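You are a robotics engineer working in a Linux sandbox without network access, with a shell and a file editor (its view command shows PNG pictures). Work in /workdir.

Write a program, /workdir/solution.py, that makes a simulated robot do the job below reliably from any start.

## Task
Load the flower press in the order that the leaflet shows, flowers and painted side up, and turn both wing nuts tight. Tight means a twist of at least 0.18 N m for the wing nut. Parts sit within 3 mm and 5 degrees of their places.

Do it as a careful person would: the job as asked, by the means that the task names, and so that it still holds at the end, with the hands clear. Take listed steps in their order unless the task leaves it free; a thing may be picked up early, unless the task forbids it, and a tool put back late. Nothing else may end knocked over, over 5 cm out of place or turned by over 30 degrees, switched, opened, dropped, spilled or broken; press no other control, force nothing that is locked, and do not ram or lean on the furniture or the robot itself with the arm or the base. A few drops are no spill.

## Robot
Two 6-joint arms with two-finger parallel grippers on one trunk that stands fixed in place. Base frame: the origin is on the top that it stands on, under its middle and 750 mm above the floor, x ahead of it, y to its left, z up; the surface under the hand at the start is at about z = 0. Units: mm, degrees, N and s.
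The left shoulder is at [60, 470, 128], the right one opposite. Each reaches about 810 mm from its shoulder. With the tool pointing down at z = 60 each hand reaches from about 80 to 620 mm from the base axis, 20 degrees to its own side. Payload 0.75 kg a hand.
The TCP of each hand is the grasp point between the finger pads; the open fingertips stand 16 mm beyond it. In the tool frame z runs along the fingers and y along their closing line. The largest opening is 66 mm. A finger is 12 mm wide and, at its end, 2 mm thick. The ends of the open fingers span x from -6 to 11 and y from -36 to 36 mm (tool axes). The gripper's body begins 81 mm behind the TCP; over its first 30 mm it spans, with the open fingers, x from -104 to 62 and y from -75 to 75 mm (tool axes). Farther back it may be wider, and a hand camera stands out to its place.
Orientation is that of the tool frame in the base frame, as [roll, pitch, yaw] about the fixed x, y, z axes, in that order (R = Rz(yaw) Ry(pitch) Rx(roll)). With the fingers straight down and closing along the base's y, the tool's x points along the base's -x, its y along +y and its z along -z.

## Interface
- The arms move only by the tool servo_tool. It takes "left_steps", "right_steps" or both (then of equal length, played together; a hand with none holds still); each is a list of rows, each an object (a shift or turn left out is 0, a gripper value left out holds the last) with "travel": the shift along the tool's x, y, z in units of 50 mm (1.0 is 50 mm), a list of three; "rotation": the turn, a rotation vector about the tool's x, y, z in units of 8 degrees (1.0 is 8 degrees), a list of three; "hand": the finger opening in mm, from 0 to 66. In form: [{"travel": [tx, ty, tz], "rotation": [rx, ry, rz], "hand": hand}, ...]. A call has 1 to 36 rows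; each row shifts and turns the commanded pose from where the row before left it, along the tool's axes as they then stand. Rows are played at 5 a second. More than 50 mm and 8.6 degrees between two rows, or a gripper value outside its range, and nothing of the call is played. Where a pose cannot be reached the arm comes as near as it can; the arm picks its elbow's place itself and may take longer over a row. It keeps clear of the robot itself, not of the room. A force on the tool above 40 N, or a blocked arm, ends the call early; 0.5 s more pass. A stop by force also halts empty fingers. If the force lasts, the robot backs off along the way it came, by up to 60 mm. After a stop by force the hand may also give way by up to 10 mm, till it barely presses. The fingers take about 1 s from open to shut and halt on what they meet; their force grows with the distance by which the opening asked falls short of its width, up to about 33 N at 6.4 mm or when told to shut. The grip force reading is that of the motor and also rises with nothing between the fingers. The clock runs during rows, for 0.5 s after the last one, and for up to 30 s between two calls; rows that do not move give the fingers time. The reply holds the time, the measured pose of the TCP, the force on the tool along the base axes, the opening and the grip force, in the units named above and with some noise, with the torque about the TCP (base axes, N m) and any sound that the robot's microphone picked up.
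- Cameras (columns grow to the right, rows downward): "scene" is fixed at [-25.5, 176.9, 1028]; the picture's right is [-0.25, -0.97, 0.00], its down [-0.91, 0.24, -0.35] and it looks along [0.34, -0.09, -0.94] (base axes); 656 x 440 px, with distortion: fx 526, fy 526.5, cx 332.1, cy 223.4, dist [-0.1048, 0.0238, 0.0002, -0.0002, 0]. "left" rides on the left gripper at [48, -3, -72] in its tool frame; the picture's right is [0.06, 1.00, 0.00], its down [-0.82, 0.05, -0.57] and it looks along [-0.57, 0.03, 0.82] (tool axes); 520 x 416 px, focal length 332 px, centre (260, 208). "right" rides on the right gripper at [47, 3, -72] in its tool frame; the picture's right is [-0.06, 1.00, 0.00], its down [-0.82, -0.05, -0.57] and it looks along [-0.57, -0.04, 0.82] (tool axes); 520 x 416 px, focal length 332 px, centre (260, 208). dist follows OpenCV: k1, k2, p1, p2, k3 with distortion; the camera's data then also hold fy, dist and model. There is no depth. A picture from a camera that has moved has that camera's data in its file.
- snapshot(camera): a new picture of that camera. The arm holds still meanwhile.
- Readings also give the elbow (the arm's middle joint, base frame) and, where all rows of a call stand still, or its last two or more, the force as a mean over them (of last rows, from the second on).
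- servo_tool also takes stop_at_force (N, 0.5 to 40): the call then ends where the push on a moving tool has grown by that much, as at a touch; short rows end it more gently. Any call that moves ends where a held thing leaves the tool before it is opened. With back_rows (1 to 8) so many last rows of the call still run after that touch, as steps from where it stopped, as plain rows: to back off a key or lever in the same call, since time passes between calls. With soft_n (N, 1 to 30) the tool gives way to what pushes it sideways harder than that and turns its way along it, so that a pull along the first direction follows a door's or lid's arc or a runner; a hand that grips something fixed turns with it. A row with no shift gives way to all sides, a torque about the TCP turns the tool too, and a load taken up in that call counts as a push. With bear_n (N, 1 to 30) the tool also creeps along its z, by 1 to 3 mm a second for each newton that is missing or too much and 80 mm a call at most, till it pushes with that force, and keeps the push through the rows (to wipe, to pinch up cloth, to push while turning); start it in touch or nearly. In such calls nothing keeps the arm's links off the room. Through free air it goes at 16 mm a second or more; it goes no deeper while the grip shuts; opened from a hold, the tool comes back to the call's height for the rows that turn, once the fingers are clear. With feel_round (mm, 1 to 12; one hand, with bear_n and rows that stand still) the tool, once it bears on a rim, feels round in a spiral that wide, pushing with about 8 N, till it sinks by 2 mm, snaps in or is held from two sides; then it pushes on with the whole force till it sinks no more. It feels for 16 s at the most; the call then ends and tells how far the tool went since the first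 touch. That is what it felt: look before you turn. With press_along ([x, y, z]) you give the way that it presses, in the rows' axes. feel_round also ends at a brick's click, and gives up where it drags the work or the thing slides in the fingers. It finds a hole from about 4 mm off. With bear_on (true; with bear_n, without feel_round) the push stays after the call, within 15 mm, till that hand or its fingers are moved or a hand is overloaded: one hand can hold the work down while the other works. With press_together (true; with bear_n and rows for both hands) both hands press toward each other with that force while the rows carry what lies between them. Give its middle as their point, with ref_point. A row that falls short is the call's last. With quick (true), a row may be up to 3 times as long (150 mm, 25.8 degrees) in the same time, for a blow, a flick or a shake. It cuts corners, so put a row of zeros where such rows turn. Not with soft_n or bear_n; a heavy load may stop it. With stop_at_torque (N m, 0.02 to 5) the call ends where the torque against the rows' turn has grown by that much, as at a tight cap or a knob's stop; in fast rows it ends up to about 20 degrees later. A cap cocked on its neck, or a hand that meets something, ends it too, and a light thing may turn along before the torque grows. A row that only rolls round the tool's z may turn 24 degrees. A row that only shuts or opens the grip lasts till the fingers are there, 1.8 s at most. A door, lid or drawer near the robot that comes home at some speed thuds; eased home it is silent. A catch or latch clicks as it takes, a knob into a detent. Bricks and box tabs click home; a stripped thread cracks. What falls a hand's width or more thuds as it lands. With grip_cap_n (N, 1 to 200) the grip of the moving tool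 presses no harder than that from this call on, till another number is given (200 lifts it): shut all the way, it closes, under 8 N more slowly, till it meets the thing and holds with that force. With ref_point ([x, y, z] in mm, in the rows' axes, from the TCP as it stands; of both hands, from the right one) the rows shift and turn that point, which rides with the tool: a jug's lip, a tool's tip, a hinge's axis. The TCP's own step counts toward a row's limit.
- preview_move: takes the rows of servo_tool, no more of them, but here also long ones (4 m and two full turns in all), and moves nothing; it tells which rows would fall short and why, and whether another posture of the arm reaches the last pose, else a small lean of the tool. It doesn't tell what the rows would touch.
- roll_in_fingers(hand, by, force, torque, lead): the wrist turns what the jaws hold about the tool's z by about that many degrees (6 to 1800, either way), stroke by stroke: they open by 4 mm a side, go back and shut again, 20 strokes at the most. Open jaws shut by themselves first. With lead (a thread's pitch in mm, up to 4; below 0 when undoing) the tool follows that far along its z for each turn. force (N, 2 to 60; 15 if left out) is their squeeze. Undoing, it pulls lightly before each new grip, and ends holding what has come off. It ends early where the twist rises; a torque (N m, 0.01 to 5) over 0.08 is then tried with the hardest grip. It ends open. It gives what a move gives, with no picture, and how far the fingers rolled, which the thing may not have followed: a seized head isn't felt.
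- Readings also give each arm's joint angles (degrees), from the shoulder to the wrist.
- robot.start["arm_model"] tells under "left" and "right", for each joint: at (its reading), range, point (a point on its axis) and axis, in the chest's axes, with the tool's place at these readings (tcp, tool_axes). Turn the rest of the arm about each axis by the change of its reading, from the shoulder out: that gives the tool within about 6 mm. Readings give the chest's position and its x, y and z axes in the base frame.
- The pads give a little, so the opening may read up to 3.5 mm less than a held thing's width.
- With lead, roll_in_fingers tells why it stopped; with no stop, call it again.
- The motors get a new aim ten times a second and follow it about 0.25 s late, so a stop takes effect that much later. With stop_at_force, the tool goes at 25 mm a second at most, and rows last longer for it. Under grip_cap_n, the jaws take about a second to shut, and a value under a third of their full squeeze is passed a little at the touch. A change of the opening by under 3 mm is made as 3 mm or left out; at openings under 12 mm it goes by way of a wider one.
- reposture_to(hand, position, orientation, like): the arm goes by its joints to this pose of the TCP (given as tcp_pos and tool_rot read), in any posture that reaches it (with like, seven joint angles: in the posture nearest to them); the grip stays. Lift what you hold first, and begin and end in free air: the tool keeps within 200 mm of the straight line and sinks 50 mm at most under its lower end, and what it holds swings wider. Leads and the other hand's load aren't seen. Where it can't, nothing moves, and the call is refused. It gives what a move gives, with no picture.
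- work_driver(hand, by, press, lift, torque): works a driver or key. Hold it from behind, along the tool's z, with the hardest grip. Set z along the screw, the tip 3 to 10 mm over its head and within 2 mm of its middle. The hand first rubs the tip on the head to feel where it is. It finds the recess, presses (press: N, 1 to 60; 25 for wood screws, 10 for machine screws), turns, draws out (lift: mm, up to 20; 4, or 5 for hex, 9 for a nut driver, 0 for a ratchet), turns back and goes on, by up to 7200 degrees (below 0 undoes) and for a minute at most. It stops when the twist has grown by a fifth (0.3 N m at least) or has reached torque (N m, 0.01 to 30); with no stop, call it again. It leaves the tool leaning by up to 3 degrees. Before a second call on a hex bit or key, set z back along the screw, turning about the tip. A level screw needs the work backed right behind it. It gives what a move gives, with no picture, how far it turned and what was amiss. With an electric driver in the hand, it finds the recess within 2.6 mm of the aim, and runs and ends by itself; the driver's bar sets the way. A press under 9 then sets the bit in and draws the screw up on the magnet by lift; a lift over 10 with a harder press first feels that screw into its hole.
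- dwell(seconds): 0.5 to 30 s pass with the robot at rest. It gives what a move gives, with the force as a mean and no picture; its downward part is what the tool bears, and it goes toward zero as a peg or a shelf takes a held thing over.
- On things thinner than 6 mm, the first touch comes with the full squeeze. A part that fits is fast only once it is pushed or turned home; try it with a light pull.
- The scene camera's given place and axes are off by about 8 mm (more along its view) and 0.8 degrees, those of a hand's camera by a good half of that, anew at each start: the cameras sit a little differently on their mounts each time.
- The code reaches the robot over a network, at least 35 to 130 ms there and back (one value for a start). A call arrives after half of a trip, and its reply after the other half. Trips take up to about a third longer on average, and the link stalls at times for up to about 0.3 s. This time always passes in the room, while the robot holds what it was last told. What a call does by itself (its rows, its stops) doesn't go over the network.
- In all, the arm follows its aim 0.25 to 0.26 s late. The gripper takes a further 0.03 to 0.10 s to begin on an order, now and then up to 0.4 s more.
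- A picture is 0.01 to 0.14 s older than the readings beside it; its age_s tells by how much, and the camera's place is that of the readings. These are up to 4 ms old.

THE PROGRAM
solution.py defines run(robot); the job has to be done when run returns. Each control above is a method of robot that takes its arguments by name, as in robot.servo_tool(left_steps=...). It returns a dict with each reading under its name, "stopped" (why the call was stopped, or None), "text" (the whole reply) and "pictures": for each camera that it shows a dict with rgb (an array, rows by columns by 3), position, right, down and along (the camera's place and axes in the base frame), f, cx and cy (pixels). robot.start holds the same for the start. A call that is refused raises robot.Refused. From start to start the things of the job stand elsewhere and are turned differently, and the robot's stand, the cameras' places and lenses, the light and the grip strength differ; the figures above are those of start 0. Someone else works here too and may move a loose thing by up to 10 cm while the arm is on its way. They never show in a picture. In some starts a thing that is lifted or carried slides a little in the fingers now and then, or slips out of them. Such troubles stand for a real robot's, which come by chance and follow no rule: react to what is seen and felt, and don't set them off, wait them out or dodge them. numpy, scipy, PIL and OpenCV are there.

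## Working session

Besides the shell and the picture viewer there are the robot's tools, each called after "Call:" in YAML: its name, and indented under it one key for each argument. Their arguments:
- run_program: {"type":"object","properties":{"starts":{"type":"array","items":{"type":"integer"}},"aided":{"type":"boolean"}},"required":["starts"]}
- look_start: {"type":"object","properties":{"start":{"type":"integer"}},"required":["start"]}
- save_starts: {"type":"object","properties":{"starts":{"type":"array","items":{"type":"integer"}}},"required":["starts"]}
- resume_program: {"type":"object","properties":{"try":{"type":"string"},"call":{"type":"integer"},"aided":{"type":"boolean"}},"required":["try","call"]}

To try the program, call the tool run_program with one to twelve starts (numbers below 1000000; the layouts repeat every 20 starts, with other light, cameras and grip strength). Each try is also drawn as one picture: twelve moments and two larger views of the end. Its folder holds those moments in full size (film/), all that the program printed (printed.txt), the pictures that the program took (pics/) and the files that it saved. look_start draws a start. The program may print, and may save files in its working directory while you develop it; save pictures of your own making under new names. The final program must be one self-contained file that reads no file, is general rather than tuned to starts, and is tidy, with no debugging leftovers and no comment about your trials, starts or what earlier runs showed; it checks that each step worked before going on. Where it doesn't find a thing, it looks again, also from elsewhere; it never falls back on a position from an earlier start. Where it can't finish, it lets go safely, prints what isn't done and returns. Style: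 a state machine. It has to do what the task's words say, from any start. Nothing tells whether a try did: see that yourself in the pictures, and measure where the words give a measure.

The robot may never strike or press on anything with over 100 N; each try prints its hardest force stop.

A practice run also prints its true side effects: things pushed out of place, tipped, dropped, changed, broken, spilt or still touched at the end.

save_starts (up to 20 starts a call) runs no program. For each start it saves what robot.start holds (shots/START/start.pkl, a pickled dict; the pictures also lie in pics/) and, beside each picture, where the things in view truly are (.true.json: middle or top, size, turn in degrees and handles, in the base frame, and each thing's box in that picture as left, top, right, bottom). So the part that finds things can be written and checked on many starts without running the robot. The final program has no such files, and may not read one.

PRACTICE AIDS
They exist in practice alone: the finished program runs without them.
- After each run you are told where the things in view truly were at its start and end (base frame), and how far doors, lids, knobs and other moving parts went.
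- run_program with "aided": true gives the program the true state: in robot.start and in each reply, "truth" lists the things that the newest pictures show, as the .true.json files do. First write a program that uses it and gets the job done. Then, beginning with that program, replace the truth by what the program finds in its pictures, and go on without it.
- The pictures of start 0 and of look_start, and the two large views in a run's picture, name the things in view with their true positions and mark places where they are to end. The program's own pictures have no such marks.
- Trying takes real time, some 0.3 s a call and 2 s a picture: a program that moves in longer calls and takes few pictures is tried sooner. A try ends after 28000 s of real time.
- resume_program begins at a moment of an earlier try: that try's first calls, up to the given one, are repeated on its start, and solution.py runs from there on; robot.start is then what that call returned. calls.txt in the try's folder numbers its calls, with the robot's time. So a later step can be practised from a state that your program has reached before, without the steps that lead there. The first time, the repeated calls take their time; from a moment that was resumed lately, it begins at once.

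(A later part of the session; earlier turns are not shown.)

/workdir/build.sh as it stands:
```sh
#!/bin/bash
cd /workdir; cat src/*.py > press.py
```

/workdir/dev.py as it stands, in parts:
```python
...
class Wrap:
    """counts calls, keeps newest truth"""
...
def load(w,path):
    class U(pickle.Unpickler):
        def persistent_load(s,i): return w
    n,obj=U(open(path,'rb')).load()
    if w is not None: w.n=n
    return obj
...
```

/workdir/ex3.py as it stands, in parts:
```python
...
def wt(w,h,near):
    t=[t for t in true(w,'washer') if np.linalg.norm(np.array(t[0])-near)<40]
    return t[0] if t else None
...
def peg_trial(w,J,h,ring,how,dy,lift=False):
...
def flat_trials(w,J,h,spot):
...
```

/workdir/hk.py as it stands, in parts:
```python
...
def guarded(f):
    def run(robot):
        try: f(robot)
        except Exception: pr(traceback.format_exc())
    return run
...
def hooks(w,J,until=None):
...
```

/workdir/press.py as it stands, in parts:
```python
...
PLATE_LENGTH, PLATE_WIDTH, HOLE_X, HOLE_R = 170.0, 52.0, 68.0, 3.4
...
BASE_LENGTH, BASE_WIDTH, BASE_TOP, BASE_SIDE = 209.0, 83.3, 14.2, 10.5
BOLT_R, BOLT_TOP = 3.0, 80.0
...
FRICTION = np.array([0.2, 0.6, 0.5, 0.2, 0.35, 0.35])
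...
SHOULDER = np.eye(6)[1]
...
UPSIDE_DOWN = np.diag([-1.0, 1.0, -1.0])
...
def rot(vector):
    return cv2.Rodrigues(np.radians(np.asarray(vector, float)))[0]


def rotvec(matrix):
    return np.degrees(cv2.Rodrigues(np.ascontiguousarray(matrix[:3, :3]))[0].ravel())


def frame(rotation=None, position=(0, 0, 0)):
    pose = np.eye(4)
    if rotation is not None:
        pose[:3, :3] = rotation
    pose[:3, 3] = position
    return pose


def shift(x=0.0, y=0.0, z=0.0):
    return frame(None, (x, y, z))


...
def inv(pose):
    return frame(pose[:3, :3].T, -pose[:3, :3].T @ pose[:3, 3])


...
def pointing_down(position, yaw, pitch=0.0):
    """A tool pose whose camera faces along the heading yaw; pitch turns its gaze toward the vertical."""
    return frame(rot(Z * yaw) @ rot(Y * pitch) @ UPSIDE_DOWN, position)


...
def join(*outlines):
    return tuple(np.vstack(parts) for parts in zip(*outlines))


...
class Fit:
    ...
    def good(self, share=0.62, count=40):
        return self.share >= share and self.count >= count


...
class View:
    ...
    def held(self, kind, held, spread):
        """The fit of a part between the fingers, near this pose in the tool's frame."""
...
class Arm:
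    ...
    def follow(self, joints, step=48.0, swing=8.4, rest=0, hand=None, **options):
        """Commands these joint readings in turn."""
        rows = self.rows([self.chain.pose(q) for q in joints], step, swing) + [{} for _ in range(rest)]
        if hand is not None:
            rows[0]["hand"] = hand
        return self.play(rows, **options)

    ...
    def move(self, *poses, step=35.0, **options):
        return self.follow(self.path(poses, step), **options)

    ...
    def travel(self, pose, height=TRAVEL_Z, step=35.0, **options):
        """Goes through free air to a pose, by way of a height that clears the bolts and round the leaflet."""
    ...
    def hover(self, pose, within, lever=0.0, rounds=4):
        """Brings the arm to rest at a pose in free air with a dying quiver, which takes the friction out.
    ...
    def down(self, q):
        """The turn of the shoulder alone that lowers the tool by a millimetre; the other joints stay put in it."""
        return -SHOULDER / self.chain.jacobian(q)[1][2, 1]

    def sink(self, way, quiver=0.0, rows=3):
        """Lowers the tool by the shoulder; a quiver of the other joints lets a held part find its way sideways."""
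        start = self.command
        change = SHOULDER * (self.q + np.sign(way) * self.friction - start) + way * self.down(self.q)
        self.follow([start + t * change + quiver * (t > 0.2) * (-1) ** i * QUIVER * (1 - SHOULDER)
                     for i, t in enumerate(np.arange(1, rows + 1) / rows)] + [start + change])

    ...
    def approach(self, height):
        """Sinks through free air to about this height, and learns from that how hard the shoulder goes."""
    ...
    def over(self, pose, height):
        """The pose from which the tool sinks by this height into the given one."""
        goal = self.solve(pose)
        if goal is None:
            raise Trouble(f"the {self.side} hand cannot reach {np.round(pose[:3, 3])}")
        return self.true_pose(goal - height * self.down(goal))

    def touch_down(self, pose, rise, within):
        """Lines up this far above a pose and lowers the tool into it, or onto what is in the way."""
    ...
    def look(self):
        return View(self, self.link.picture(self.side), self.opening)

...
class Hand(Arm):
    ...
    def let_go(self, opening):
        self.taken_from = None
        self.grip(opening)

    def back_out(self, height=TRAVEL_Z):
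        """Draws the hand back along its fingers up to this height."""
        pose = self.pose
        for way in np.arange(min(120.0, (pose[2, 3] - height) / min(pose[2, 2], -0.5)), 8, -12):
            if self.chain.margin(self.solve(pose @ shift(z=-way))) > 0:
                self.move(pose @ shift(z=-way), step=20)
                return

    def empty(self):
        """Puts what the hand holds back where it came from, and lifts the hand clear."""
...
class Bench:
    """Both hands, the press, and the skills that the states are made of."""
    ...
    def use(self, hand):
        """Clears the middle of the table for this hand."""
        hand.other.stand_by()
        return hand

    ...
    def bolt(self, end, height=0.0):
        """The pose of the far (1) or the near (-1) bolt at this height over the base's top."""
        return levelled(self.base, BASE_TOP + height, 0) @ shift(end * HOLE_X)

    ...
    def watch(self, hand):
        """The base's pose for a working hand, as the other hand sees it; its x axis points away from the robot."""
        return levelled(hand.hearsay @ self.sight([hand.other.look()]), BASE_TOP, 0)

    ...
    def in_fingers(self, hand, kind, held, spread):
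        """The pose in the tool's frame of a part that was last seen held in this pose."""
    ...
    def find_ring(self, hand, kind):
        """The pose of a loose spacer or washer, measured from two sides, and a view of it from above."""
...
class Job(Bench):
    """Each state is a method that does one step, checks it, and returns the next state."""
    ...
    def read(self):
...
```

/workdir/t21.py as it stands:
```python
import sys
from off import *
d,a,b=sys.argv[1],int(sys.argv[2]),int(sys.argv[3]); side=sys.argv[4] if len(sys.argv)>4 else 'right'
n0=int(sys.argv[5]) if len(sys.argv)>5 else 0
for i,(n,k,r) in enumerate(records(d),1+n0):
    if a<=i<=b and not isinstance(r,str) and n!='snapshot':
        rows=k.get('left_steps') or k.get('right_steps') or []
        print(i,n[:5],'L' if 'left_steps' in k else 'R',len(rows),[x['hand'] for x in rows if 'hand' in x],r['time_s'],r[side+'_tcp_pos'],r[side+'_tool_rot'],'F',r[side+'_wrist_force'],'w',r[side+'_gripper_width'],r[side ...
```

```bash
cd /workdir; cat > t60.py <<'E'
import glob,re,sys
for d in sys.argv[2:]:
    try: L=open(d+'/out.txt').read().split('\n')
    except: continue
    on=False;o=[]
    for l in L:
        if l.startswith('STATE'):
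            if on and o: print(d[5:],' '.join(o))
            on=(("fit_part ('%s'"%sys.argv[1]) in l) or (sys.argv[1]=='nut' and 'fit_nut' in l); o=[l.split(')')[0].split(',')[-1]] if on else []
        elif on:
            n=re.findall(r'-?\d+\.?\d*(?:e-?\d+)?',l.replace('float64',''))
            if l.startswith('  hover'): o.append('| miss(%.1f %.1f) held(%.1f %.1f p%.0f)'%tuple(float(n[i]) for i in (1,2,5,7,9)))
            elif l.startswith('  sunk'): o.append('s%.1f/%.0fN'%(float(n[1]),float(n[4])))
            elif l.startswith('  end'): o.append('end %.1f q%s p%.0f'%(float(n[0]),n[1],float(n[7])))
            elif l.startswith('TROUBLE'): o.append(l[18:70])
E
python3 t60.py washer runs/04[346]_start* runs/037*; echo; python3 t60.py spacer runs/04[346]_start*; grep -n "def rd" -A3 exp1.py
```

```text
043_start21  1 | miss(-0.6 -0.4) held(2.2 7.0 p-1) end 5.7 q0.78 p-4
043_start21  -1 | miss(-0.1 -0.8) held(2.6 5.8 p-1) end 14.4 q0.78 p-2
044_start29  1 | miss(-0.3 -1.1) held(-0.1 0.1 p-0) s4.9/1N s5.1/1N end 5.9 q0.33 p-4 66 fit_part the washer sits askew in the fingers Non
044_start29  1 86 fit_part the washer was missed None
044_start29  1 539 fit_part no loose washer is to be seen None
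044_start29  1 594 fit_part no loose washer is to be seen None
044_start29  1 649 fit_part no loose washer is to be seen None
044_start30  1 | miss(-0.4 -0.8) held(-0.1 -0.1 p-0) s2.6/2N s8.0/1N end 9.0 q0.8 p-1
044_start30  -1 | miss(0.5 0.5) held(-0.0 -0.1 p-0) s4.1/3N s5.3/-1N end 5.0 q0.8 p-0
044_start31  1 | miss(-0.3 0.4) held(-0.1 -0.0 p0) s6.4/0N s6.8/4N end 6.4 q0.8 p-0
044_start31  -1 | miss(-0.3 0.2) held(-0.1 0.1 p-0) s8.4/-1N s14.9/4N end 16.1 q0.79 p-2
046_start32  1 | miss(-0.1 -0.1) held(2.9 6.0 p-0) s5.9/3N end 6.3 q0.7 p-0
046_start32  -1 579 fit_part the washer was missed None
046_start32  -1 635 fit_part no loose washer is to be seen None
046_start32  -1 690 fit_part no loose washer is to be seen None
046_start32  -1 745 fit_part no loose washer is to be seen None
046_start32  -1 800 fit_part no loose washer is to be seen None
046_start33  1 | miss(1.9 1.5) held(2.8 6.4 p0) s6.6/-2N end 7.2 q0.73 p0
046_start33  -1 | miss(-2.1 0.1) held(3.4 7.5 p-3) s7.6/-1N end 7.7 q0.81 p-1
046_start34  1 | miss(-0.6 -0.1) held(3.1 5.5 p-0) s4.5/1N s6.3/16N end 9.2 q0.31 p-0 46 fit_part the washer sits askew in the fingers Non
046_start35  1 | miss(0.1 -0.6) held(2.2 6.7 p-1) s6.7/-2N end 6.9 q0.78 p0
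046_start35  -1 | miss(0.0 0.9) held(3.7 6.9 p-2) s5.7/-1N end 6.6 q0.74 p-7
046_start36  1 | miss(-0.1 -0.2) held(3.3 6.1 p0) s7.0/2N end 7.7 q0.76 p-0
046_start36  -1 | miss(-0.6 0.6) held(2.7 7.4 p-2) s6.4/1N end 6.0 q0.76 p-1
046_start37  1 | miss(0.3 0.7) held(2.5 7.3 p-1) s7.7/-2N end 7.7 q0.75 p-1
046_start37  -1 | miss(-0.6 0.4) held(0.5 6.1 p1) s5.9/2N end 5.8 q0.74 p-0
037_start13  1 | miss(0.1 -0.7) held(2.8 6.3 p-0) end 14.4 q0.7 p-4
037_start13  -1 | miss(0.3 0.6) held(3.3 6.3 p-2) end 6.5 q0.66 p-4

043_start21  1 | miss(-0.6 -0.6) held(4.5 2.8 p0) end 12.3 q0.83 p4
043_start21  -1 | miss(-0.1 0.0) held(2.8 4.2 p2) end 9.4 q0.76 p-0
044_start28  1 | miss(0.4 0.2) held(-0.7 -0.1 p0) s3.8/-3N s9.0/-2N end 8.1 q0.75 p-4 58 fit_part the spacer is not in its place None
044_start28  1 | miss(0.9 0.3) held(-0.0 0.1 p-0) s6.7/-2N s12.1/-1N end 12.5 q0.74 p-3
044_start28  -1 59 fit_part no loose spacer is to be seen None
044_start28  -1 10 fit_part no loose spacer is to be seen None
044_start28  -1 561 fit_part no loose spacer is to be seen None
044_start28  -1 616 fit_part no loose spacer is to be seen None
044_start28  -1 667 fit_part no loose spacer is to be seen None
044_start29  1 11 fit_part the spacer was missed None
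044_start29  1 35 fit_part the spacer has slipped out None
044_start29  1 | miss(0.4 -0.7) held(0.2 0.3 p0) s21.6/-2N s30.3/12N end 28.9 q0.62 p5
044_start29  -1 | miss(-0.6 0.2) held(0.1 0.2 p0) s8.3/8N s19.8/7N end 22.8 q0.2 p4 98 fit_part the spacer sits askew in the fingers Non
044_start29  -1 | miss(-0.8 -0.5) held(0.0 0.2 p0) s13.6/0N s25.9/8N end 27.1 q0.7 p-1
044_start30  1 | miss(0.4 -0.3) held(0.1 0.0 p0) s12.8/-2N s26.6/-0N end 26.3 q0.62 p-1
044_start30  -1 | miss(-0.2 -0.1) held(0.1 0.0 p-0) s0.2/9N s7.7/3N end 7.4 q0.8 p-2
044_start31  1 01 fit_part the spacer was missed None
044_start31  1 | miss(-0.8 -0.0) held(0.1 -0.0 p0) s11.9/0N s21.6/-2N end 21.6 q0.82 p-1
044_start31  -1 | miss(-0.3 -0.1) held(0.1 -0.0 p-0) s-1.3/9N s-1.3/9N end -1.6 q0.87 p-1 | miss(-0.7 -0.0) held(0.1 0.0 p-0) s7.0/2N s13.6/-0N end 13.6 q0.8 p1
046_start32  1 | miss(-0.1 0.1) held(3.0 3.5 p-0) s9.0/-3N end 8.9 q0.89 p-0
046_start32  -1 | miss(-0.4 -0.4) held(3.5 3.2 p-0) s7.4/-1N end 6.5 q0.86 p-1
046_start33  1 | miss(-0.0 0.7) held(2.6 2.7 p-1) s-0.9/3N s-0.0/10N s9.3/0N end 7.0 q0.8 p-1
046_start33  -1 | miss(-0.5 0.0) held(5.6 10.2 p0) s-0.8/9N s3.1/7N s6.8/12N end 5.1 q0.89 p22
046_start34  1 | miss(-0.3 -0.6) held(2.1 5.2 p0) s4.4/-1N s8.0/-2N end 7.8 q0.79 p-1
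046_start34  -1 | miss(0.1 -0.4) held(2.4 2.4 p-1) s7.2/-2N end 9.9 q0.79 p-0
046_start35  1 80 fit_part the spacer has slipped out None
046_start35  1 | miss(-0.8 0.1) held(4.2 2.4 p1) s7.7/-2N end 7.4 q0.83 p-1
046_start35  -1 | miss(-0.3 0.2) held(4.3 3.1 p-0) s7.2/1N end 6.3 q0.84 p-4
046_start36  1 | miss(-0.6 -0.7) held(4.7 2.8 p0) s-0.6/2N s0.1/9N s11.9/-2N end 11.1 q0.88 p6
046_start36  -1 | miss(0.2 0.8) held(0.6 1.8 p-2) s5.3/-2N end 5.4 q0.89 p-1
046_start37  1 95 fit_part the spacer was missed None
046_start37  1 | miss(-0.9 -0.3) held(5.9 5.8 p-1) s9.2/-2N end 9.0 q0.79 p-1
046_start37  -1 | miss(0.1 -0.1) held(4.0 2.2 p-1) s6.0/-2N end 5.9 q0.76 p-1
19:def rd(rel): return np.r_[rel[:3,3],rotvec(np.diag([-1.,1,-1])@rel[:3,:3])]
20-def in_hand2(h,v,kind,rel):
21-    prior=inv(h.mount)@rel
22-    f=v.fit(plate_outline(kind),prior,(2,.7,3,.7,2,.7),(5,4,3,2,2))
```

```bash
cd /workdir; cat > t61.py <<'E'
import pickle,sys
def recs(d):
    f=open(d+'/rec.pkl','rb')
    while True:
        try: yield pickle.load(f)
        except Exception: return
word=sys.argv[1]
for d in sys.argv[2:]:
    seen=[]
    for i,(n,k,r) in enumerate(recs(d)):
        if isinstance(r,dict) and r.get('truth'):
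            for t in r['truth']:
                if word in t['name']:
                    key=(t['name'],tuple(round(c/12) for c in t['centre']),round(t['tilt']/30))
                    if key not in seen:
                        seen.append(key); print(d[5:],i+1,t['name'],t['centre'],t['tilt'])
E
python3 t61.py spacer runs/044_start28 runs/044_start29 runs/046_start35 runs/046_start37 | cut -c1-100;  python3 t61.py washer runs/044_start29 runs/046_start34| cut -c1-100; ls runs/046_start34
```

```text
044_start28 1 bobbin spacer [328.0, 390.0, 12.0] 0
044_start28 1 bobbin spacer [332.0, 348.0, 12.0] 0
044_start28 227 bobbin spacer [331.0, 386.0, 12.0] 0
044_start28 228 bobbin spacer [337.0, 342.0, 12.0] 0
044_start28 328 bobbin spacer [329.0, 346.0, 27.0] 2
044_start28 329 bobbin spacer [329.0, 1.0, 99.0] 1
044_start28 332 bobbin spacer [331.0, 0.0, 93.0] 4
044_start28 335 bobbin spacer [331.0, -3.0, 89.0] 4
044_start28 341 bobbin spacer [332.0, 2.0, 61.0] 4
044_start28 379 bobbin spacer [328.0, 383.0, 28.0] 1
044_start28 380 bobbin spacer [325.0, 7.0, 98.0] 2
044_start28 383 bobbin spacer [327.0, 6.0, 87.0] 8
044_start28 389 bobbin spacer [332.0, 4.0, 77.0] 9
044_start29 1 bobbin spacer [294.0, 340.0, 12.0] 0
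044_start29 1 bobbin spacer [374.0, 400.0, 7.0] 0
044_start29 333 bobbin spacer [379.0, 401.0, 7.0] 0
044_start29 354 bobbin spacer [372.0, 401.0, 23.0] 1
044_start29 355 bobbin spacer [330.0, -6.0, 99.0] 1
044_start29 358 bobbin spacer [331.0, -6.0, 86.0] 1
044_start29 359 bobbin spacer [328.0, -9.0, 90.0] 2
044_start29 362 bobbin spacer [331.0, -8.0, 94.0] 2
044_start29 363 bobbin spacer [331.0, -7.0, 68.0] 5
044_start29 364 bobbin spacer [331.0, -6.0, 60.0] 3
044_start29 366 bobbin spacer [331.0, -7.0, 60.0] 1
044_start29 384 bobbin spacer [290.0, 342.0, 31.0] 1
044_start29 385 bobbin spacer [196.0, 8.0, 98.0] 1
044_start29 388 bobbin spacer [195.0, 4.0, 89.0] 1
044_start29 389 bobbin spacer [196.0, 1.0, 92.0] 2
044_start29 395 bobbin spacer [198.0, 5.0, 82.0] 41
044_start29 397 bobbin spacer [198.0, 3.0, 95.0] 40
044_start29 400 bobbin spacer [197.0, 6.0, 116.0] 41
044_start29 401 bobbin spacer [297.0, 342.0, 54.0] 40
044_start29 404 bobbin spacer [298.0, 341.0, 28.0] 40
044_start29 425 bobbin spacer [285.0, 344.0, 31.0] 2
044_start29 432 bobbin spacer [194.0, 6.0, 74.0] 4
044_start29 433 bobbin spacer [194.0, 5.0, 62.0] 5
044_start29 465 bobbin spacer [333.0, -4.0, 75.0] 5
044_start29 467 bobbin spacer [204.0, 6.0, 60.0] 0
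046_start35 1 bobbin spacer [345.0, 402.0, 7.0] 0
046_start35 1 bobbin spacer [414.0, 400.0, 7.0] 0
046_start35 226 bobbin spacer [414.0, 402.0, 7.0] 0
046_start35 279 bobbin spacer [409.0, 405.0, 18.0] 3
046_start35 280 bobbin spacer [434.0, 488.0, 7.0] 180
046_start35 305 bobbin spacer [340.0, 409.0, 26.0] 1
046_start35 306 bobbin spacer [342.0, -10.0, 103.0] 1
046_start35 309 bobbin spacer [345.0, -9.0, 102.0] 1
046_start35 313 bobbin spacer [344.0, -10.0, 87.0] 0
046_start35 314 bobbin spacer [342.0, -9.0, 79.0] 1
046_start35 316 bobbin spacer [343.0, -10.0, 61.0] 0
046_start35 335 bobbin spacer [430.0, 488.0, 26.0] 179
046_start35 336 bobbin spacer [210.0, 11.0, 104.0] 179
046_start35 339 bobbin spacer [212.0, 10.0, 98.0] 178
046_start35 341 bobbin spacer [209.0, 10.0, 97.0] 179
046_start35 344 bobbin spacer [209.0, 10.0, 80.0] 180
046_start35 346 bobbin spacer [209.0, 8.0, 69.0] 179
046_start35 347 bobbin spacer [209.0, 8.0, 60.0] 180
046_start37 1 bobbin spacer [392.0, 358.0, 12.0] 0
046_start37 5 bobbin spacer [291.0, 335.0, 12.0] 0
046_start37 289 bobbin spacer [385.0, 273.0, 12.0] 0
046_start37 321 bobbin spacer [287.0, 338.0, 32.0] 0
046_start37 322 bobbin spacer [345.0, 5.0, 106.0] 1
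046_start37 325 bobbin spacer [351.0, -3.0, 101.0] 2
046_start37 327 bobbin spacer [347.0, 0.0, 84.0] 0
046_start37 328 bobbin spacer [348.0, 1.0, 78.0] 1
046_start37 330 bobbin spacer [348.0, -1.0, 60.0] 0
046_start37 350 bobbin spacer [383.0, 275.0, 31.0] 1
046_start37 351 bobbin spacer [212.0, 3.0, 111.0] 1
046_start37 354 bobbin spacer [215.0, -2.0, 97.0] 1
046_start37 361 bobbin spacer [212.0, -1.0, 80.0] 1
046_start37 363 bobbin spacer [212.0, -2.0, 66.0] 1
046_start37 364 bobbin spacer [211.0, -2.0, 60.0] 0
044_start29 1 washer [248.0, -425.0, 15.0] 0
044_start29 1 washer [303.0, -426.0, 15.0] 0
044_start29 111 washer [248.0, -426.0, 15.0] 0
044_start29 452 washer [298.0, -427.0, 30.0] 1
044_start29 453 washer [329.0, -7.0, 98.0] 1
044_start29 456 washer [327.0, -8.0, 82.0] 14
044_start29 457 washer [330.0, -6.0, 86.0] 15
044_start29 459 washer [330.0, -5.0, 90.0] 15
044_start29 460 washer [328.0, -5.0, 90.0] 15
044_start29 462 washer [331.0, -4.0, 91.0] 106
044_start29 463 washer [240.0, 1.0, 63.0] 90
044_start29 465 washer [242.0, 2.0, 70.0] 90
044_start29 484 washer [232.0, -432.0, 15.0] 98
044_start29 486 washer [243.0, -426.0, 15.0] 90
046_start34 1 washer [235.0, -448.0, 15.0] 0
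046_start34 1 washer [290.0, -451.0, 15.0] 0
046_start34 334 washer [285.0, -452.0, 34.0] 1
046_start34 335 washer [334.0, -10.0, 97.0] 1
046_start34 338 washer [341.0, -3.0, 91.0] 1
046_start34 339 washer [343.0, -3.0, 96.0] 2
046_start34 341 washer [338.0, -5.0, 85.0] 1
046_start34 342 washer [425.0, 46.0, 2.0] 3
046_start34 348 washer [250.0, -482.0, 17.0] 16
046_start34 349 washer [250.0, -483.0, 15.0] 0
calls.txt
ck_116.pkl
ck_117.pkl
ck_137.pkl
ck_138.pkl
ck_173.pkl
ck_174.pkl
ck_198.pkl
ck_199.pkl
ck_218.pkl
ck_219.pkl
ck_239.pkl
ck_240.pkl
ck_261.pkl
ck_262.pkl
ck_291.pkl
ck_292.pkl
ck_319.pkl
ck_320.pkl
ck_34.pkl
ck_350.pkl
ck_365.pkl
ck_380.pkl
ck_395.pkl
ck_410.pkl
ck_42.pkl
ck_56.pkl
ck_77.pkl
ck_95.pkl
ck_96.pkl
film
film.png
out.txt
pics
printed.txt
rec.pkl
solution.py
start.pkl
```

```bash
cd /workdir; python3 t21.py runs/046_start34 335 344 right | cut -c1-220; python3 t21.py runs/044_start29 453 464 right | cut -c1-220; cat > t62.py <<'E'
import sys; sys.argv=['','x']+sys.argv[1:]
exec(open('t61.py').read().split('word=')[0])
d,a,b=sys.argv[2],int(sys.argv[3]),int(sys.argv[4])
for i,(n,k,r) in enumerate(recs(d)):
    if a<=i+1<=b: print(i+1,n,[(t['name'][:6],t['centre'],t['tilt'],t['yaw']) for t in r.get('truth') or [] if 'washer' in t['name'] or 'base' in t['name']])
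E
python3 t62.py runs/046_start34 337 343; python3 t62.py runs/044_start29 455 463
```

```text
335 servo R 18 [] 664.8 [338.2, -16.4, 105.1] [-179.2, -3.2, 177.6] F [-7.4, -11.9, -1.3] w 20.7 20.9 
338 servo R 15 [] 669.0 [344.6, -9.5, 98.5] [179.3, -2.8, 177.3] F [-2.2, -2.8, -2.1] w 20.7 21.1 
339 servo R 14 [] 672.4 [346.4, -8.8, 103.4] [178.7, -2.3, 177.5] F [5.7, 9.4, 1.6] w 20.7 20.6 
340 servo R 14 [] 675.9 [342.8, -10.2, 101.1] [178.8, -2.4, 177.8] F [-0.4, 0.5, -0.9] w 20.7 21.0 
341 servo R 4 [] 677.3 [342.2, -10.8, 92.9] [179.6, -2.8, 177.7] F [-3.1, -5.0, 0.6] w 20.7 21.0 
342 servo R 9 [] 680.0 [344.4, -11.6, 85.6] [-179.4, -3.3, 177.5] F [1.0, -0.8, 0.9] w 5.1 21.0 stopped in row 9 (right hand): the held thing left the tool;
343 servo R 9 [] 682.5 [344.9, -11.5, 83.8] [-179.2, -3.4, 178.1] F [2.0, 3.6, 15.9] w 5.1 20.8 
453 servo R 18 [] 887.7 [336.7, -6.8, 101.5] [-176.6, 3.5, 176.1] F [-7.6, -11.7, -2.1] w 20.9 22.0 
456 servo R 15 [] 891.5 [335.4, -6.9, 85.2] [-176.9, 3.8, 176.6] F [-3.2, -5.7, -2.1] w 20.6 22.1 
457 servo R 14 [] 894.9 [337.7, -5.7, 88.9] [-177.3, 4.1, 176.5] F [-3.1, -5.2, -3.3] w 20.6 22.3 
458 servo R 14 [] 898.2 [337.7, -5.4, 92.0] [-177.7, 4.2, 176.5] F [1.7, 3.0, 1.1] w 20.6 21.7 
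459 servo R 14 [] 901.9 [337.9, -4.1, 93.2] [-178.2, 4.4, 176.5] F [0.2, 1.0, -0.9] w 20.6 22.1 
460 servo R 14 [] 905.2 [335.7, -3.9, 93.1] [-177.8, 4.2, 176.5] F [5.8, 8.8, 1.9] w 20.6 22.3 
461 servo R 14 [] 908.6 [337.0, -6.0, 92.9] [-177.9, 4.1, 176.5] F [4.9, 9.0, 2.4] w 20.6 22.1 
462 servo R 13 [] 912.0 [333.4, -6.0, 80.1] [-176.6, 3.5, 177.1] F [0.7, -0.7, 0.7] w 5.0 21.5 stopped in row 13 (right hand): the held thing left the tool
463 servo R 9 [] 914.4 [334.5, -4.1, 79.8] [-176.7, 3.6, 176.4] F [-3.6, -3.9, 0.9] w 5.0 21.3 
337 snapshot [('flower', [270.0, -2.0, 41.0], 0, -2.0), ('washer', [234.0, -448.0, 15.0], 0, -94.0), ('washer', [334.0, -10.0, 97.0], 1, -40.0)]
338 servo_tool [('flower', [270.0, -2.0, 41.0], 0, -2.0), ('washer', [234.0, -448.0, 15.0], 0, -94.0), ('washer', [341.0, -3.0, 91.0], 1, -40.0)]
339 servo_tool [('flower', [270.0, -2.0, 41.0], 0, -2.0), ('washer', [234.0, -448.0, 15.0], 0, -94.0), ('washer', [343.0, -3.0, 96.0], 2, -40.0)]
340 servo_tool [('flower', [270.0, -2.0, 41.0], 0, -2.0), ('washer', [234.0, -448.0, 15.0], 0, -94.0), ('washer', [339.0, -4.0, 94.0], 2, -40.0)]
341 servo_tool [('flower', [270.0, -2.0, 41.0], 0, -2.0), ('washer', [234.0, -448.0, 15.0], 0, -94.0), ('washer', [338.0, -5.0, 85.0], 1, -40.0)]
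342 servo_tool [('flower', [270.0, -2.0, 41.0], 0, -2.0), ('washer', [234.0, -448.0, 15.0], 0, -94.0), ('washer', [425.0, 46.0, 2.0], 3, 90.0)]
343 servo_tool [('flower', [270.0, -3.0, 41.0], 0, -3.0), ('washer', [234.0, -448.0, 15.0], 0, -94.0), ('washer', [425.0, 47.0, 1.0], 0, 90.0)]
455 snapshot [('flower', [262.0, 0.0, 41.0], 0, 175.0), ('washer', [248.0, -427.0, 15.0], 0, -91.0), ('washer', [329.0, -7.0, 98.0], 1, -46.0)]
456 servo_tool [('flower', [262.0, 0.0, 41.0], 0, 175.0), ('washer', [248.0, -427.0, 15.0], 0, -91.0), ('washer', [327.0, -8.0, 82.0], 14, -45.0)]
457 servo_tool [('flower', [262.0, 0.0, 41.0], 0, 175.0), ('washer', [248.0, -427.0, 15.0], 0, -91.0), ('washer', [330.0, -6.0, 86.0], 15, -45.0)]
458 servo_tool [('flower', [262.0, 0.0, 41.0], 0, 175.0), ('washer', [248.0, -427.0, 15.0], 0, -91.0), ('washer', [330.0, -6.0, 89.0], 15, -45.0)]
459 servo_tool [('flower', [262.0, 0.0, 41.0], 0, 175.0), ('washer', [248.0, -427.0, 15.0], 0, -91.0), ('washer', [330.0, -5.0, 90.0], 15, -45.0)]
460 servo_tool [('flower', [262.0, 0.0, 41.0], 0, 175.0), ('washer', [248.0, -427.0, 15.0], 0, -91.0), ('washer', [328.0, -5.0, 90.0], 15, -45.0)]
461 servo_tool [('flower', [262.0, 0.0, 41.0], 0, 175.0), ('washer', [248.0, -427.0, 15.0], 0, -91.0), ('washer', [329.0, -7.0, 90.0], 15, -45.0)]
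462 servo_tool [('flower', [262.0, -1.0, 41.0], 0, 175.0), ('washer', [248.0, -427.0, 15.0], 0, -91.0), ('washer', [331.0, -4.0, 91.0], 106, -3.0)]
463 servo_tool [('flower', [263.0, 0.0, 41.0], 0, 176.0), ('washer', [248.0, -427.0, 15.0], 0, -91.0), ('washer', [240.0, 1.0, 63.0], 90, 179.0)]
```

```bash
cd /workdir; cat > ex4.py <<'E'
from ex3 import *
def stir(h,way,size,rows,j1=0.):
    start=h.command
    change=SHOULDER*(h.q+np.sign(way)*h.friction-start)+way*h.down(h.q)
    amp=(FRICTION+size)*(size>0)
    path=[]
    for i,t in enumerate(np.arange(1,rows+1)/rows):
        a=i*np.pi/2+np.pi/4
        path.append(start+t*change+amp*np.array([j1*np.cos(a),0,0,np.cos(a),np.sin(a),0])*1.41)
    h.follow(path+[start+change])
def trial(w,J,h,held,dx,dy,size):
    end=-1; height=BOLT_TOP+2
    held=J.in_fingers(h,'washer',held,(2,.7,4,.7,12,.1)); p0=rd(held)[4]
    about=rotvec(frame(UPSIDE_DOWN)@held)
    level=frame(UPSIDE_DOWN@rot(about*[0,.7*(abs(about[1])>6),1]),held[:3,3])
    on=J.watch(h)@shift(end*HOLE_X+.3,0,height-BASE_TOP)@inv(level)
    h.hover(h.over(shift(dx,dy)@on,11),(1.,1.,5),0,rounds=3)
    h.approach(on[2,3]+4); o=[]
    miss=(h.pose-on)[:2,3]; t0=wt(w,h,on[:3,3])
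    for push in(5,6):
        left=(h.pose-on)[2,3]
        if left>-4.5 and h.holds:
            stir(h,max(0,left)+push,size,12 if size else 6); o.append('%.1f/%.0fN/%.1f'%((on-h.pose)[2,3],h.upthrust,h.opening))
    fit=h.look().held('washer',held,(2,.7,4,6,12,.1))
    pr('BOLT',size,'miss',miss.round(1),*o,'p0 %.0f'%p0,'fit %.2f'%fit.share,rd(fit.pose)[[0,2,3,4]].round(1),t0,wt(w,h,on[:3,3]))
    if not h.holds: return None
    h.sink(min(0,(h.pose-on)[2,3])-16)
    return fit.pose if fit.good(.5,20) else held
def fetch(w,J,h):
    ring,_=J.find_ring(h,'washer')
    if ring is None: return None,None
    ok,held=peg_trial(w,J,h,ring,'full',0,True)
    if not ok: return None,None
    h.move(shift(z=25)@h.pose,step=10)
    return ring,held
def exp(robot):
    w=Wrap(robot); J=Job(w); hooks(w,J,lambda s,J:s=='fit_part')
    try: J.run(J.survey)
    except Stop: pass
    Bench.hook=staticmethod(lambda *a:None)
    h=J.use(J.right); rng=np.random.default_rng(int(abs(robot.start['left_tcp_pos'][0]*10)))
    plan=[(r,s) for r in(0,1.2,0,1.2,2.0,0.8,1.6) for s in rng.permutation([0,.15,.4])]
    held=None
    while plan:
        try:
            if held is None:
                ring,held=fetch(w,J,h)
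                if held is None: break
                h.travel(J.bolt(-1,BOLT_TOP+24-BASE_TOP)@inv(held),height=110,rest=2)
            r,s=plan.pop(0); a=rng.uniform(0,2*np.pi)
            held=trial(w,J,h,held,r*np.cos(a),r*np.sin(a),s)
            if held is None or abs(rd(held)[4])>20:
                pr('REGRIP'); held=None; h.empty()
        except Trouble as e: pr('T',e); held=None; h.empty()
    if not h.holds: ring,held=fetch(w,J,h)
    if h.holds:
        p=pointing_down((150,-230,14),0); h.travel(shift(z=25)@p); h.touch_down(shift(z=4)@p,15,(3,3,5))
        h.let_go(40); h.back_out()
        try: flat_trials(w,J,h,np.array([147.,-230,2]))
        except Trouble as e: pr('T',e)
E
cat > solution.py <<'E'
import sys; sys.path.insert(0,'/workdir')
from ex4 import *
run=guarded(exp)
E
./build.sh; python3 -c "import ex4"
```

```text
(no output)
```

Call:
run_program:
  starts: [34,29,38,39]
  aided: true

```text
start 34: the program ran to its end; ended at 800 s after 443 calls; force stops 1, the hardest at 40 N; side effects: none; picture: runs/048_start34/film.png
truly, at the start (base frame, mm): flower press base middle [322.0, -85.0, 41.0], turned 44.0 degrees; corrugated card middle [242.0, 226.0, 16.0], turned -89.0 degrees; lavender blotter middle [391.0, -328.0, 16.0], turned -95.0 degrees; corrugated card middle [316.0, 226.0, 16.0], turned -90.0 degrees; fern blotter middle [242.0, -318.0, 16.0], turned -94.0 degrees; corrugated card middle [392.0, 226.0, 16.0], turned -91.0 degrees; daisy blotter middle [315.0, -323.0, 16.0], turned -93.0 degrees; corrugated card middle [466.0, 226.0, 16.0], turned -92.0 degrees; painted top board middle [465.0, -333.0, 19.0], turned -94.0 degrees; bobbin spacer middle [294.0, 356.0, 12.0], turned -90.0 degrees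; washer middle [235.0, -448.0, 15.0], turned -94.0 degrees; bobbin spacer middle [335.0, 380.0, 12.0], turned -105.0 degrees; washer middle [290.0, -451.0, 15.0], turned -94.0 degrees; wing nut middle [330.0, -481.0, 12.0], turned -99.0 degrees; wing nut middle [598.0, -316.0, 6.0], turned 98.0 degrees; card tray middle [354.0, 261.0, 7.0], turned -90.0 degrees
truly, at the end (base frame, mm): flower press base middle [259.0, -7.0, 41.0], turned -1.0 degrees; corrugated card middle [242.0, 226.0, 16.0], turned -89.0 degrees; lavender blotter middle [391.0, -328.0, 16.0], turned -95.0 degrees; corrugated card middle [316.0, 226.0, 16.0], turned -90.0 degrees; fern blotter middle [241.0, -318.0, 16.0], turned -94.0 degrees; corrugated card middle [392.0, 226.0, 16.0], turned -91.0 degrees; daisy blotter middle [315.0, -323.0, 16.0], turned -93.0 degrees; corrugated card middle [466.0, 226.0, 16.0], turned -92.0 degrees; painted top board middle [465.0, -333.0, 19.0], turned -94.0 degrees; bobbin spacer middle [294.0, 356.0, 12.0], turned -90.0 degrees; washer middle [235.0, -448.0, 15.0], turned -94.0 degrees; bobbin spacer middle [335.0, 380.0, 12.0], turned -105.0 degrees; washer middle [145.0, -230.0, 1.0], turned -134.0 degrees; wing nut middle [330.0, -482.0, 12.0], turned -99.0 degrees; wing nut middle [598.0, -316.0, 6.0], turned 98.0 degrees; card tray middle [354.0, 261.0, 7.0], turned -90.0 degrees

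start 29: the program ran to its end; ended at 827 s after 474 calls; force stops 1, the hardest at 40 N; side effects: none; picture: runs/048_start29/film.png
truly, at the start (base frame, mm): flower press base middle [295.0, -61.0, 41.0], turned 151.0 degrees; corrugated card middle [243.0, 210.0, 16.0], turned -88.0 degrees; lavender blotter middle [398.0, -297.0, 16.0], turned -92.0 degrees; corrugated card middle [317.0, 210.0, 16.0], turned -89.0 degrees; fern blotter middle [248.0, -295.0, 16.0], turned -91.0 degrees; corrugated card middle [393.0, 211.0, 16.0], turned -90.0 degrees; daisy blotter middle [322.0, -296.0, 16.0], turned -90.0 degrees; corrugated card middle [467.0, 212.0, 16.0], turned -91.0 degrees; painted top board middle [472.0, -298.0, 19.0], turned -91.0 degrees; bobbin spacer middle [294.0, 340.0, 12.0], turned -89.0 degrees; washer middle [248.0, -425.0, 15.0], turned -91.0 degrees; bobbin spacer middle [374.0, 400.0, 7.0], turned 81.0 degrees; washer middle [303.0, -426.0, 15.0], turned -91.0 degrees; wing nut middle [378.0, -425.0, 15.0], turned -11.0 degrees; card tray middle [355.0, 246.0, 7.0], turned -89.0 degrees; blotter tray middle [359.0, -331.0, 9.0], turned -91.0 degrees
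truly, at the end (base frame, mm): flower press base middle [258.0, 2.0, 41.0], turned 176.0 degrees; corrugated card middle [243.0, 210.0, 16.0], turned -88.0 degrees; lavender blotter middle [402.0, -293.0, 16.0], turned -93.0 degrees; corrugated card middle [317.0, 210.0, 16.0], turned -89.0 degrees; fern blotter middle [252.0, -288.0, 16.0], turned -92.0 degrees; corrugated card middle [393.0, 211.0, 16.0], turned -90.0 degrees; daisy blotter middle [326.0, -290.0, 16.0], turned -91.0 degrees; corrugated card middle [467.0, 212.0, 16.0], turned -91.0 degrees; painted top board middle [475.0, -296.0, 19.0], turned -92.0 degrees; bobbin spacer middle [294.0, 340.0, 12.0], turned -89.0 degrees; bobbin spacer middle [374.0, 400.0, 7.0], turned 81.0 degrees; washer middle [125.0, -237.0, 1.0], turned 96.0 degrees; wing nut middle [379.0, -420.0, 15.0], turned -12.0 degrees; wing nut middle [527.0, -443.0, 8.0], turned -154.0 degrees; card tray middle [355.0, 246.0, 7.0], turned -89.0 degrees; blotter tray middle [362.0, -326.0, 9.0], turned -92.0 degrees

start 38: the program ran to its end; ended at 698 s after 407 calls; force stops 1, the hardest at 40 N; side effects: none; picture: runs/048_start38/film.png
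truly, at the start (base frame, mm): flower press base middle [263.0, -46.0, 41.0], turned -41.0 degrees; corrugated card middle [232.0, 227.0, 16.0], turned -94.0 degrees; lavender blotter middle [395.0, -320.0, 16.0], turned -91.0 degrees; corrugated card middle [306.0, 221.0, 16.0], turned -95.0 degrees; fern blotter middle [245.0, -320.0, 16.0], turned -90.0 degrees; corrugated card middle [382.0, 214.0, 16.0], turned -96.0 degrees; daisy blotter middle [319.0, -320.0, 16.0], turned -89.0 degrees; corrugated card middle [455.0, 207.0, 16.0], turned -97.0 degrees; painted top board middle [469.0, -320.0, 19.0], turned -90.0 degrees; bobbin spacer middle [295.0, 352.0, 12.0], turned -95.0 degrees; washer middle [247.0, -450.0, 15.0], turned -90.0 degrees; bobbin spacer middle [346.0, 369.0, 12.0], turned 36.0 degrees; washer middle [302.0, -450.0, 15.0], turned -90.0 degrees; wing nut middle [377.0, -448.0, 15.0], turned -10.0 degrees; wing nut middle [475.0, -510.0, 6.0], turned -138.0 degrees; blotter tray middle [357.0, -355.0, 9.0], turned -90.0 degrees
truly, at the end (base frame, mm): flower press base middle [267.0, 9.0, 41.0], turned -10.0 degrees; corrugated card middle [232.0, 227.0, 16.0], turned -94.0 degrees; lavender blotter middle [395.0, -320.0, 16.0], turned -91.0 degrees; corrugated card middle [306.0, 221.0, 16.0], turned -95.0 degrees; fern blotter middle [245.0, -320.0, 16.0], turned -90.0 degrees; corrugated card middle [382.0, 214.0, 16.0], turned -96.0 degrees; daisy blotter middle [319.0, -320.0, 16.0], turned -89.0 degrees; corrugated card middle [455.0, 207.0, 16.0], turned -97.0 degrees; painted top board middle [469.0, -320.0, 19.0], turned -90.0 degrees; bobbin spacer middle [295.0, 352.0, 12.0], turned -95.0 degrees; bobbin spacer middle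 [346.0, 369.0, 12.0], turned 36.0 degrees; washer middle [144.0, -230.0, 1.0], turned -87.0 degrees; wing nut middle [377.0, -448.0, 15.0], turned -10.0 degrees; wing nut middle [475.0, -510.0, 6.0], turned -138.0 degrees; card tray middle [347.0, 252.0, 7.0], turned -95.0 degrees; blotter tray middle [357.0, -355.0, 9.0], turned -90.0 degrees

start 39: the program ran to its end; ended at 690 s after 399 calls; force stops 0; side effects: none; picture: runs/048_start39/film.png
truly, at the start (base frame, mm): flower press base middle [351.0, -71.0, 41.0], turned 116.0 degrees; corrugated card middle [235.0, 235.0, 16.0], turned -92.0 degrees; lavender blotter middle [390.0, -327.0, 16.0], turned -97.0 degrees; corrugated card middle [309.0, 230.0, 16.0], turned -93.0 degrees; fern blotter middle [241.0, -311.0, 16.0], turned -96.0 degrees; corrugated card middle [385.0, 225.0, 16.0], turned -94.0 degrees; daisy blotter middle [315.0, -319.0, 16.0], turned -95.0 degrees; corrugated card middle [459.0, 221.0, 16.0], turned -95.0 degrees; painted top board middle [464.0, -335.0, 19.0], turned -96.0 degrees; bobbin spacer middle [295.0, 361.0, 12.0], turned -94.0 degrees; washer middle [229.0, -441.0, 15.0], turned -96.0 degrees; bobbin spacer middle [375.0, 356.0, 12.0], turned -94.0 degrees; washer middle [284.0, -446.0, 15.0], turned -96.0 degrees; wing nut middle [321.0, -498.0, 10.0], turned -88.0 degrees; wing nut middle [474.0, -485.0, 12.0], turned 1.0 degrees; card tray middle [349.0, 263.0, 7.0], turned -94.0 degrees
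truly, at the end (base frame, mm): flower press base middle [267.0, 4.0, 41.0], turned 174.0 degrees; corrugated card middle [235.0, 235.0, 16.0], turned -92.0 degrees; lavender blotter middle [390.0, -327.0, 16.0], turned -97.0 degrees; corrugated card middle [309.0, 230.0, 16.0], turned -93.0 degrees; fern blotter middle [241.0, -311.0, 16.0], turned -96.0 degrees; corrugated card middle [385.0, 225.0, 16.0], turned -94.0 degrees; daisy blotter middle [314.0, -319.0, 16.0], turned -95.0 degrees; corrugated card middle [459.0, 221.0, 16.0], turned -95.0 degrees; painted top board middle [463.0, -335.0, 19.0], turned -96.0 degrees; bobbin spacer middle [295.0, 361.0, 12.0], turned -94.0 degrees; washer middle [229.0, -441.0, 15.0], turned -96.0 degrees; bobbin spacer middle [375.0, 356.0, 12.0], turned -94.0 degrees; washer middle [163.0, -151.0, 1.0], turned -133.0 degrees; wing nut middle [320.0, -499.0, 10.0], turned -87.0 degrees; wing nut middle [473.0, -486.0, 12.0], turned 1.0 degrees; card tray middle [349.0, 263.0, 7.0], turned -94.0 degrees
```

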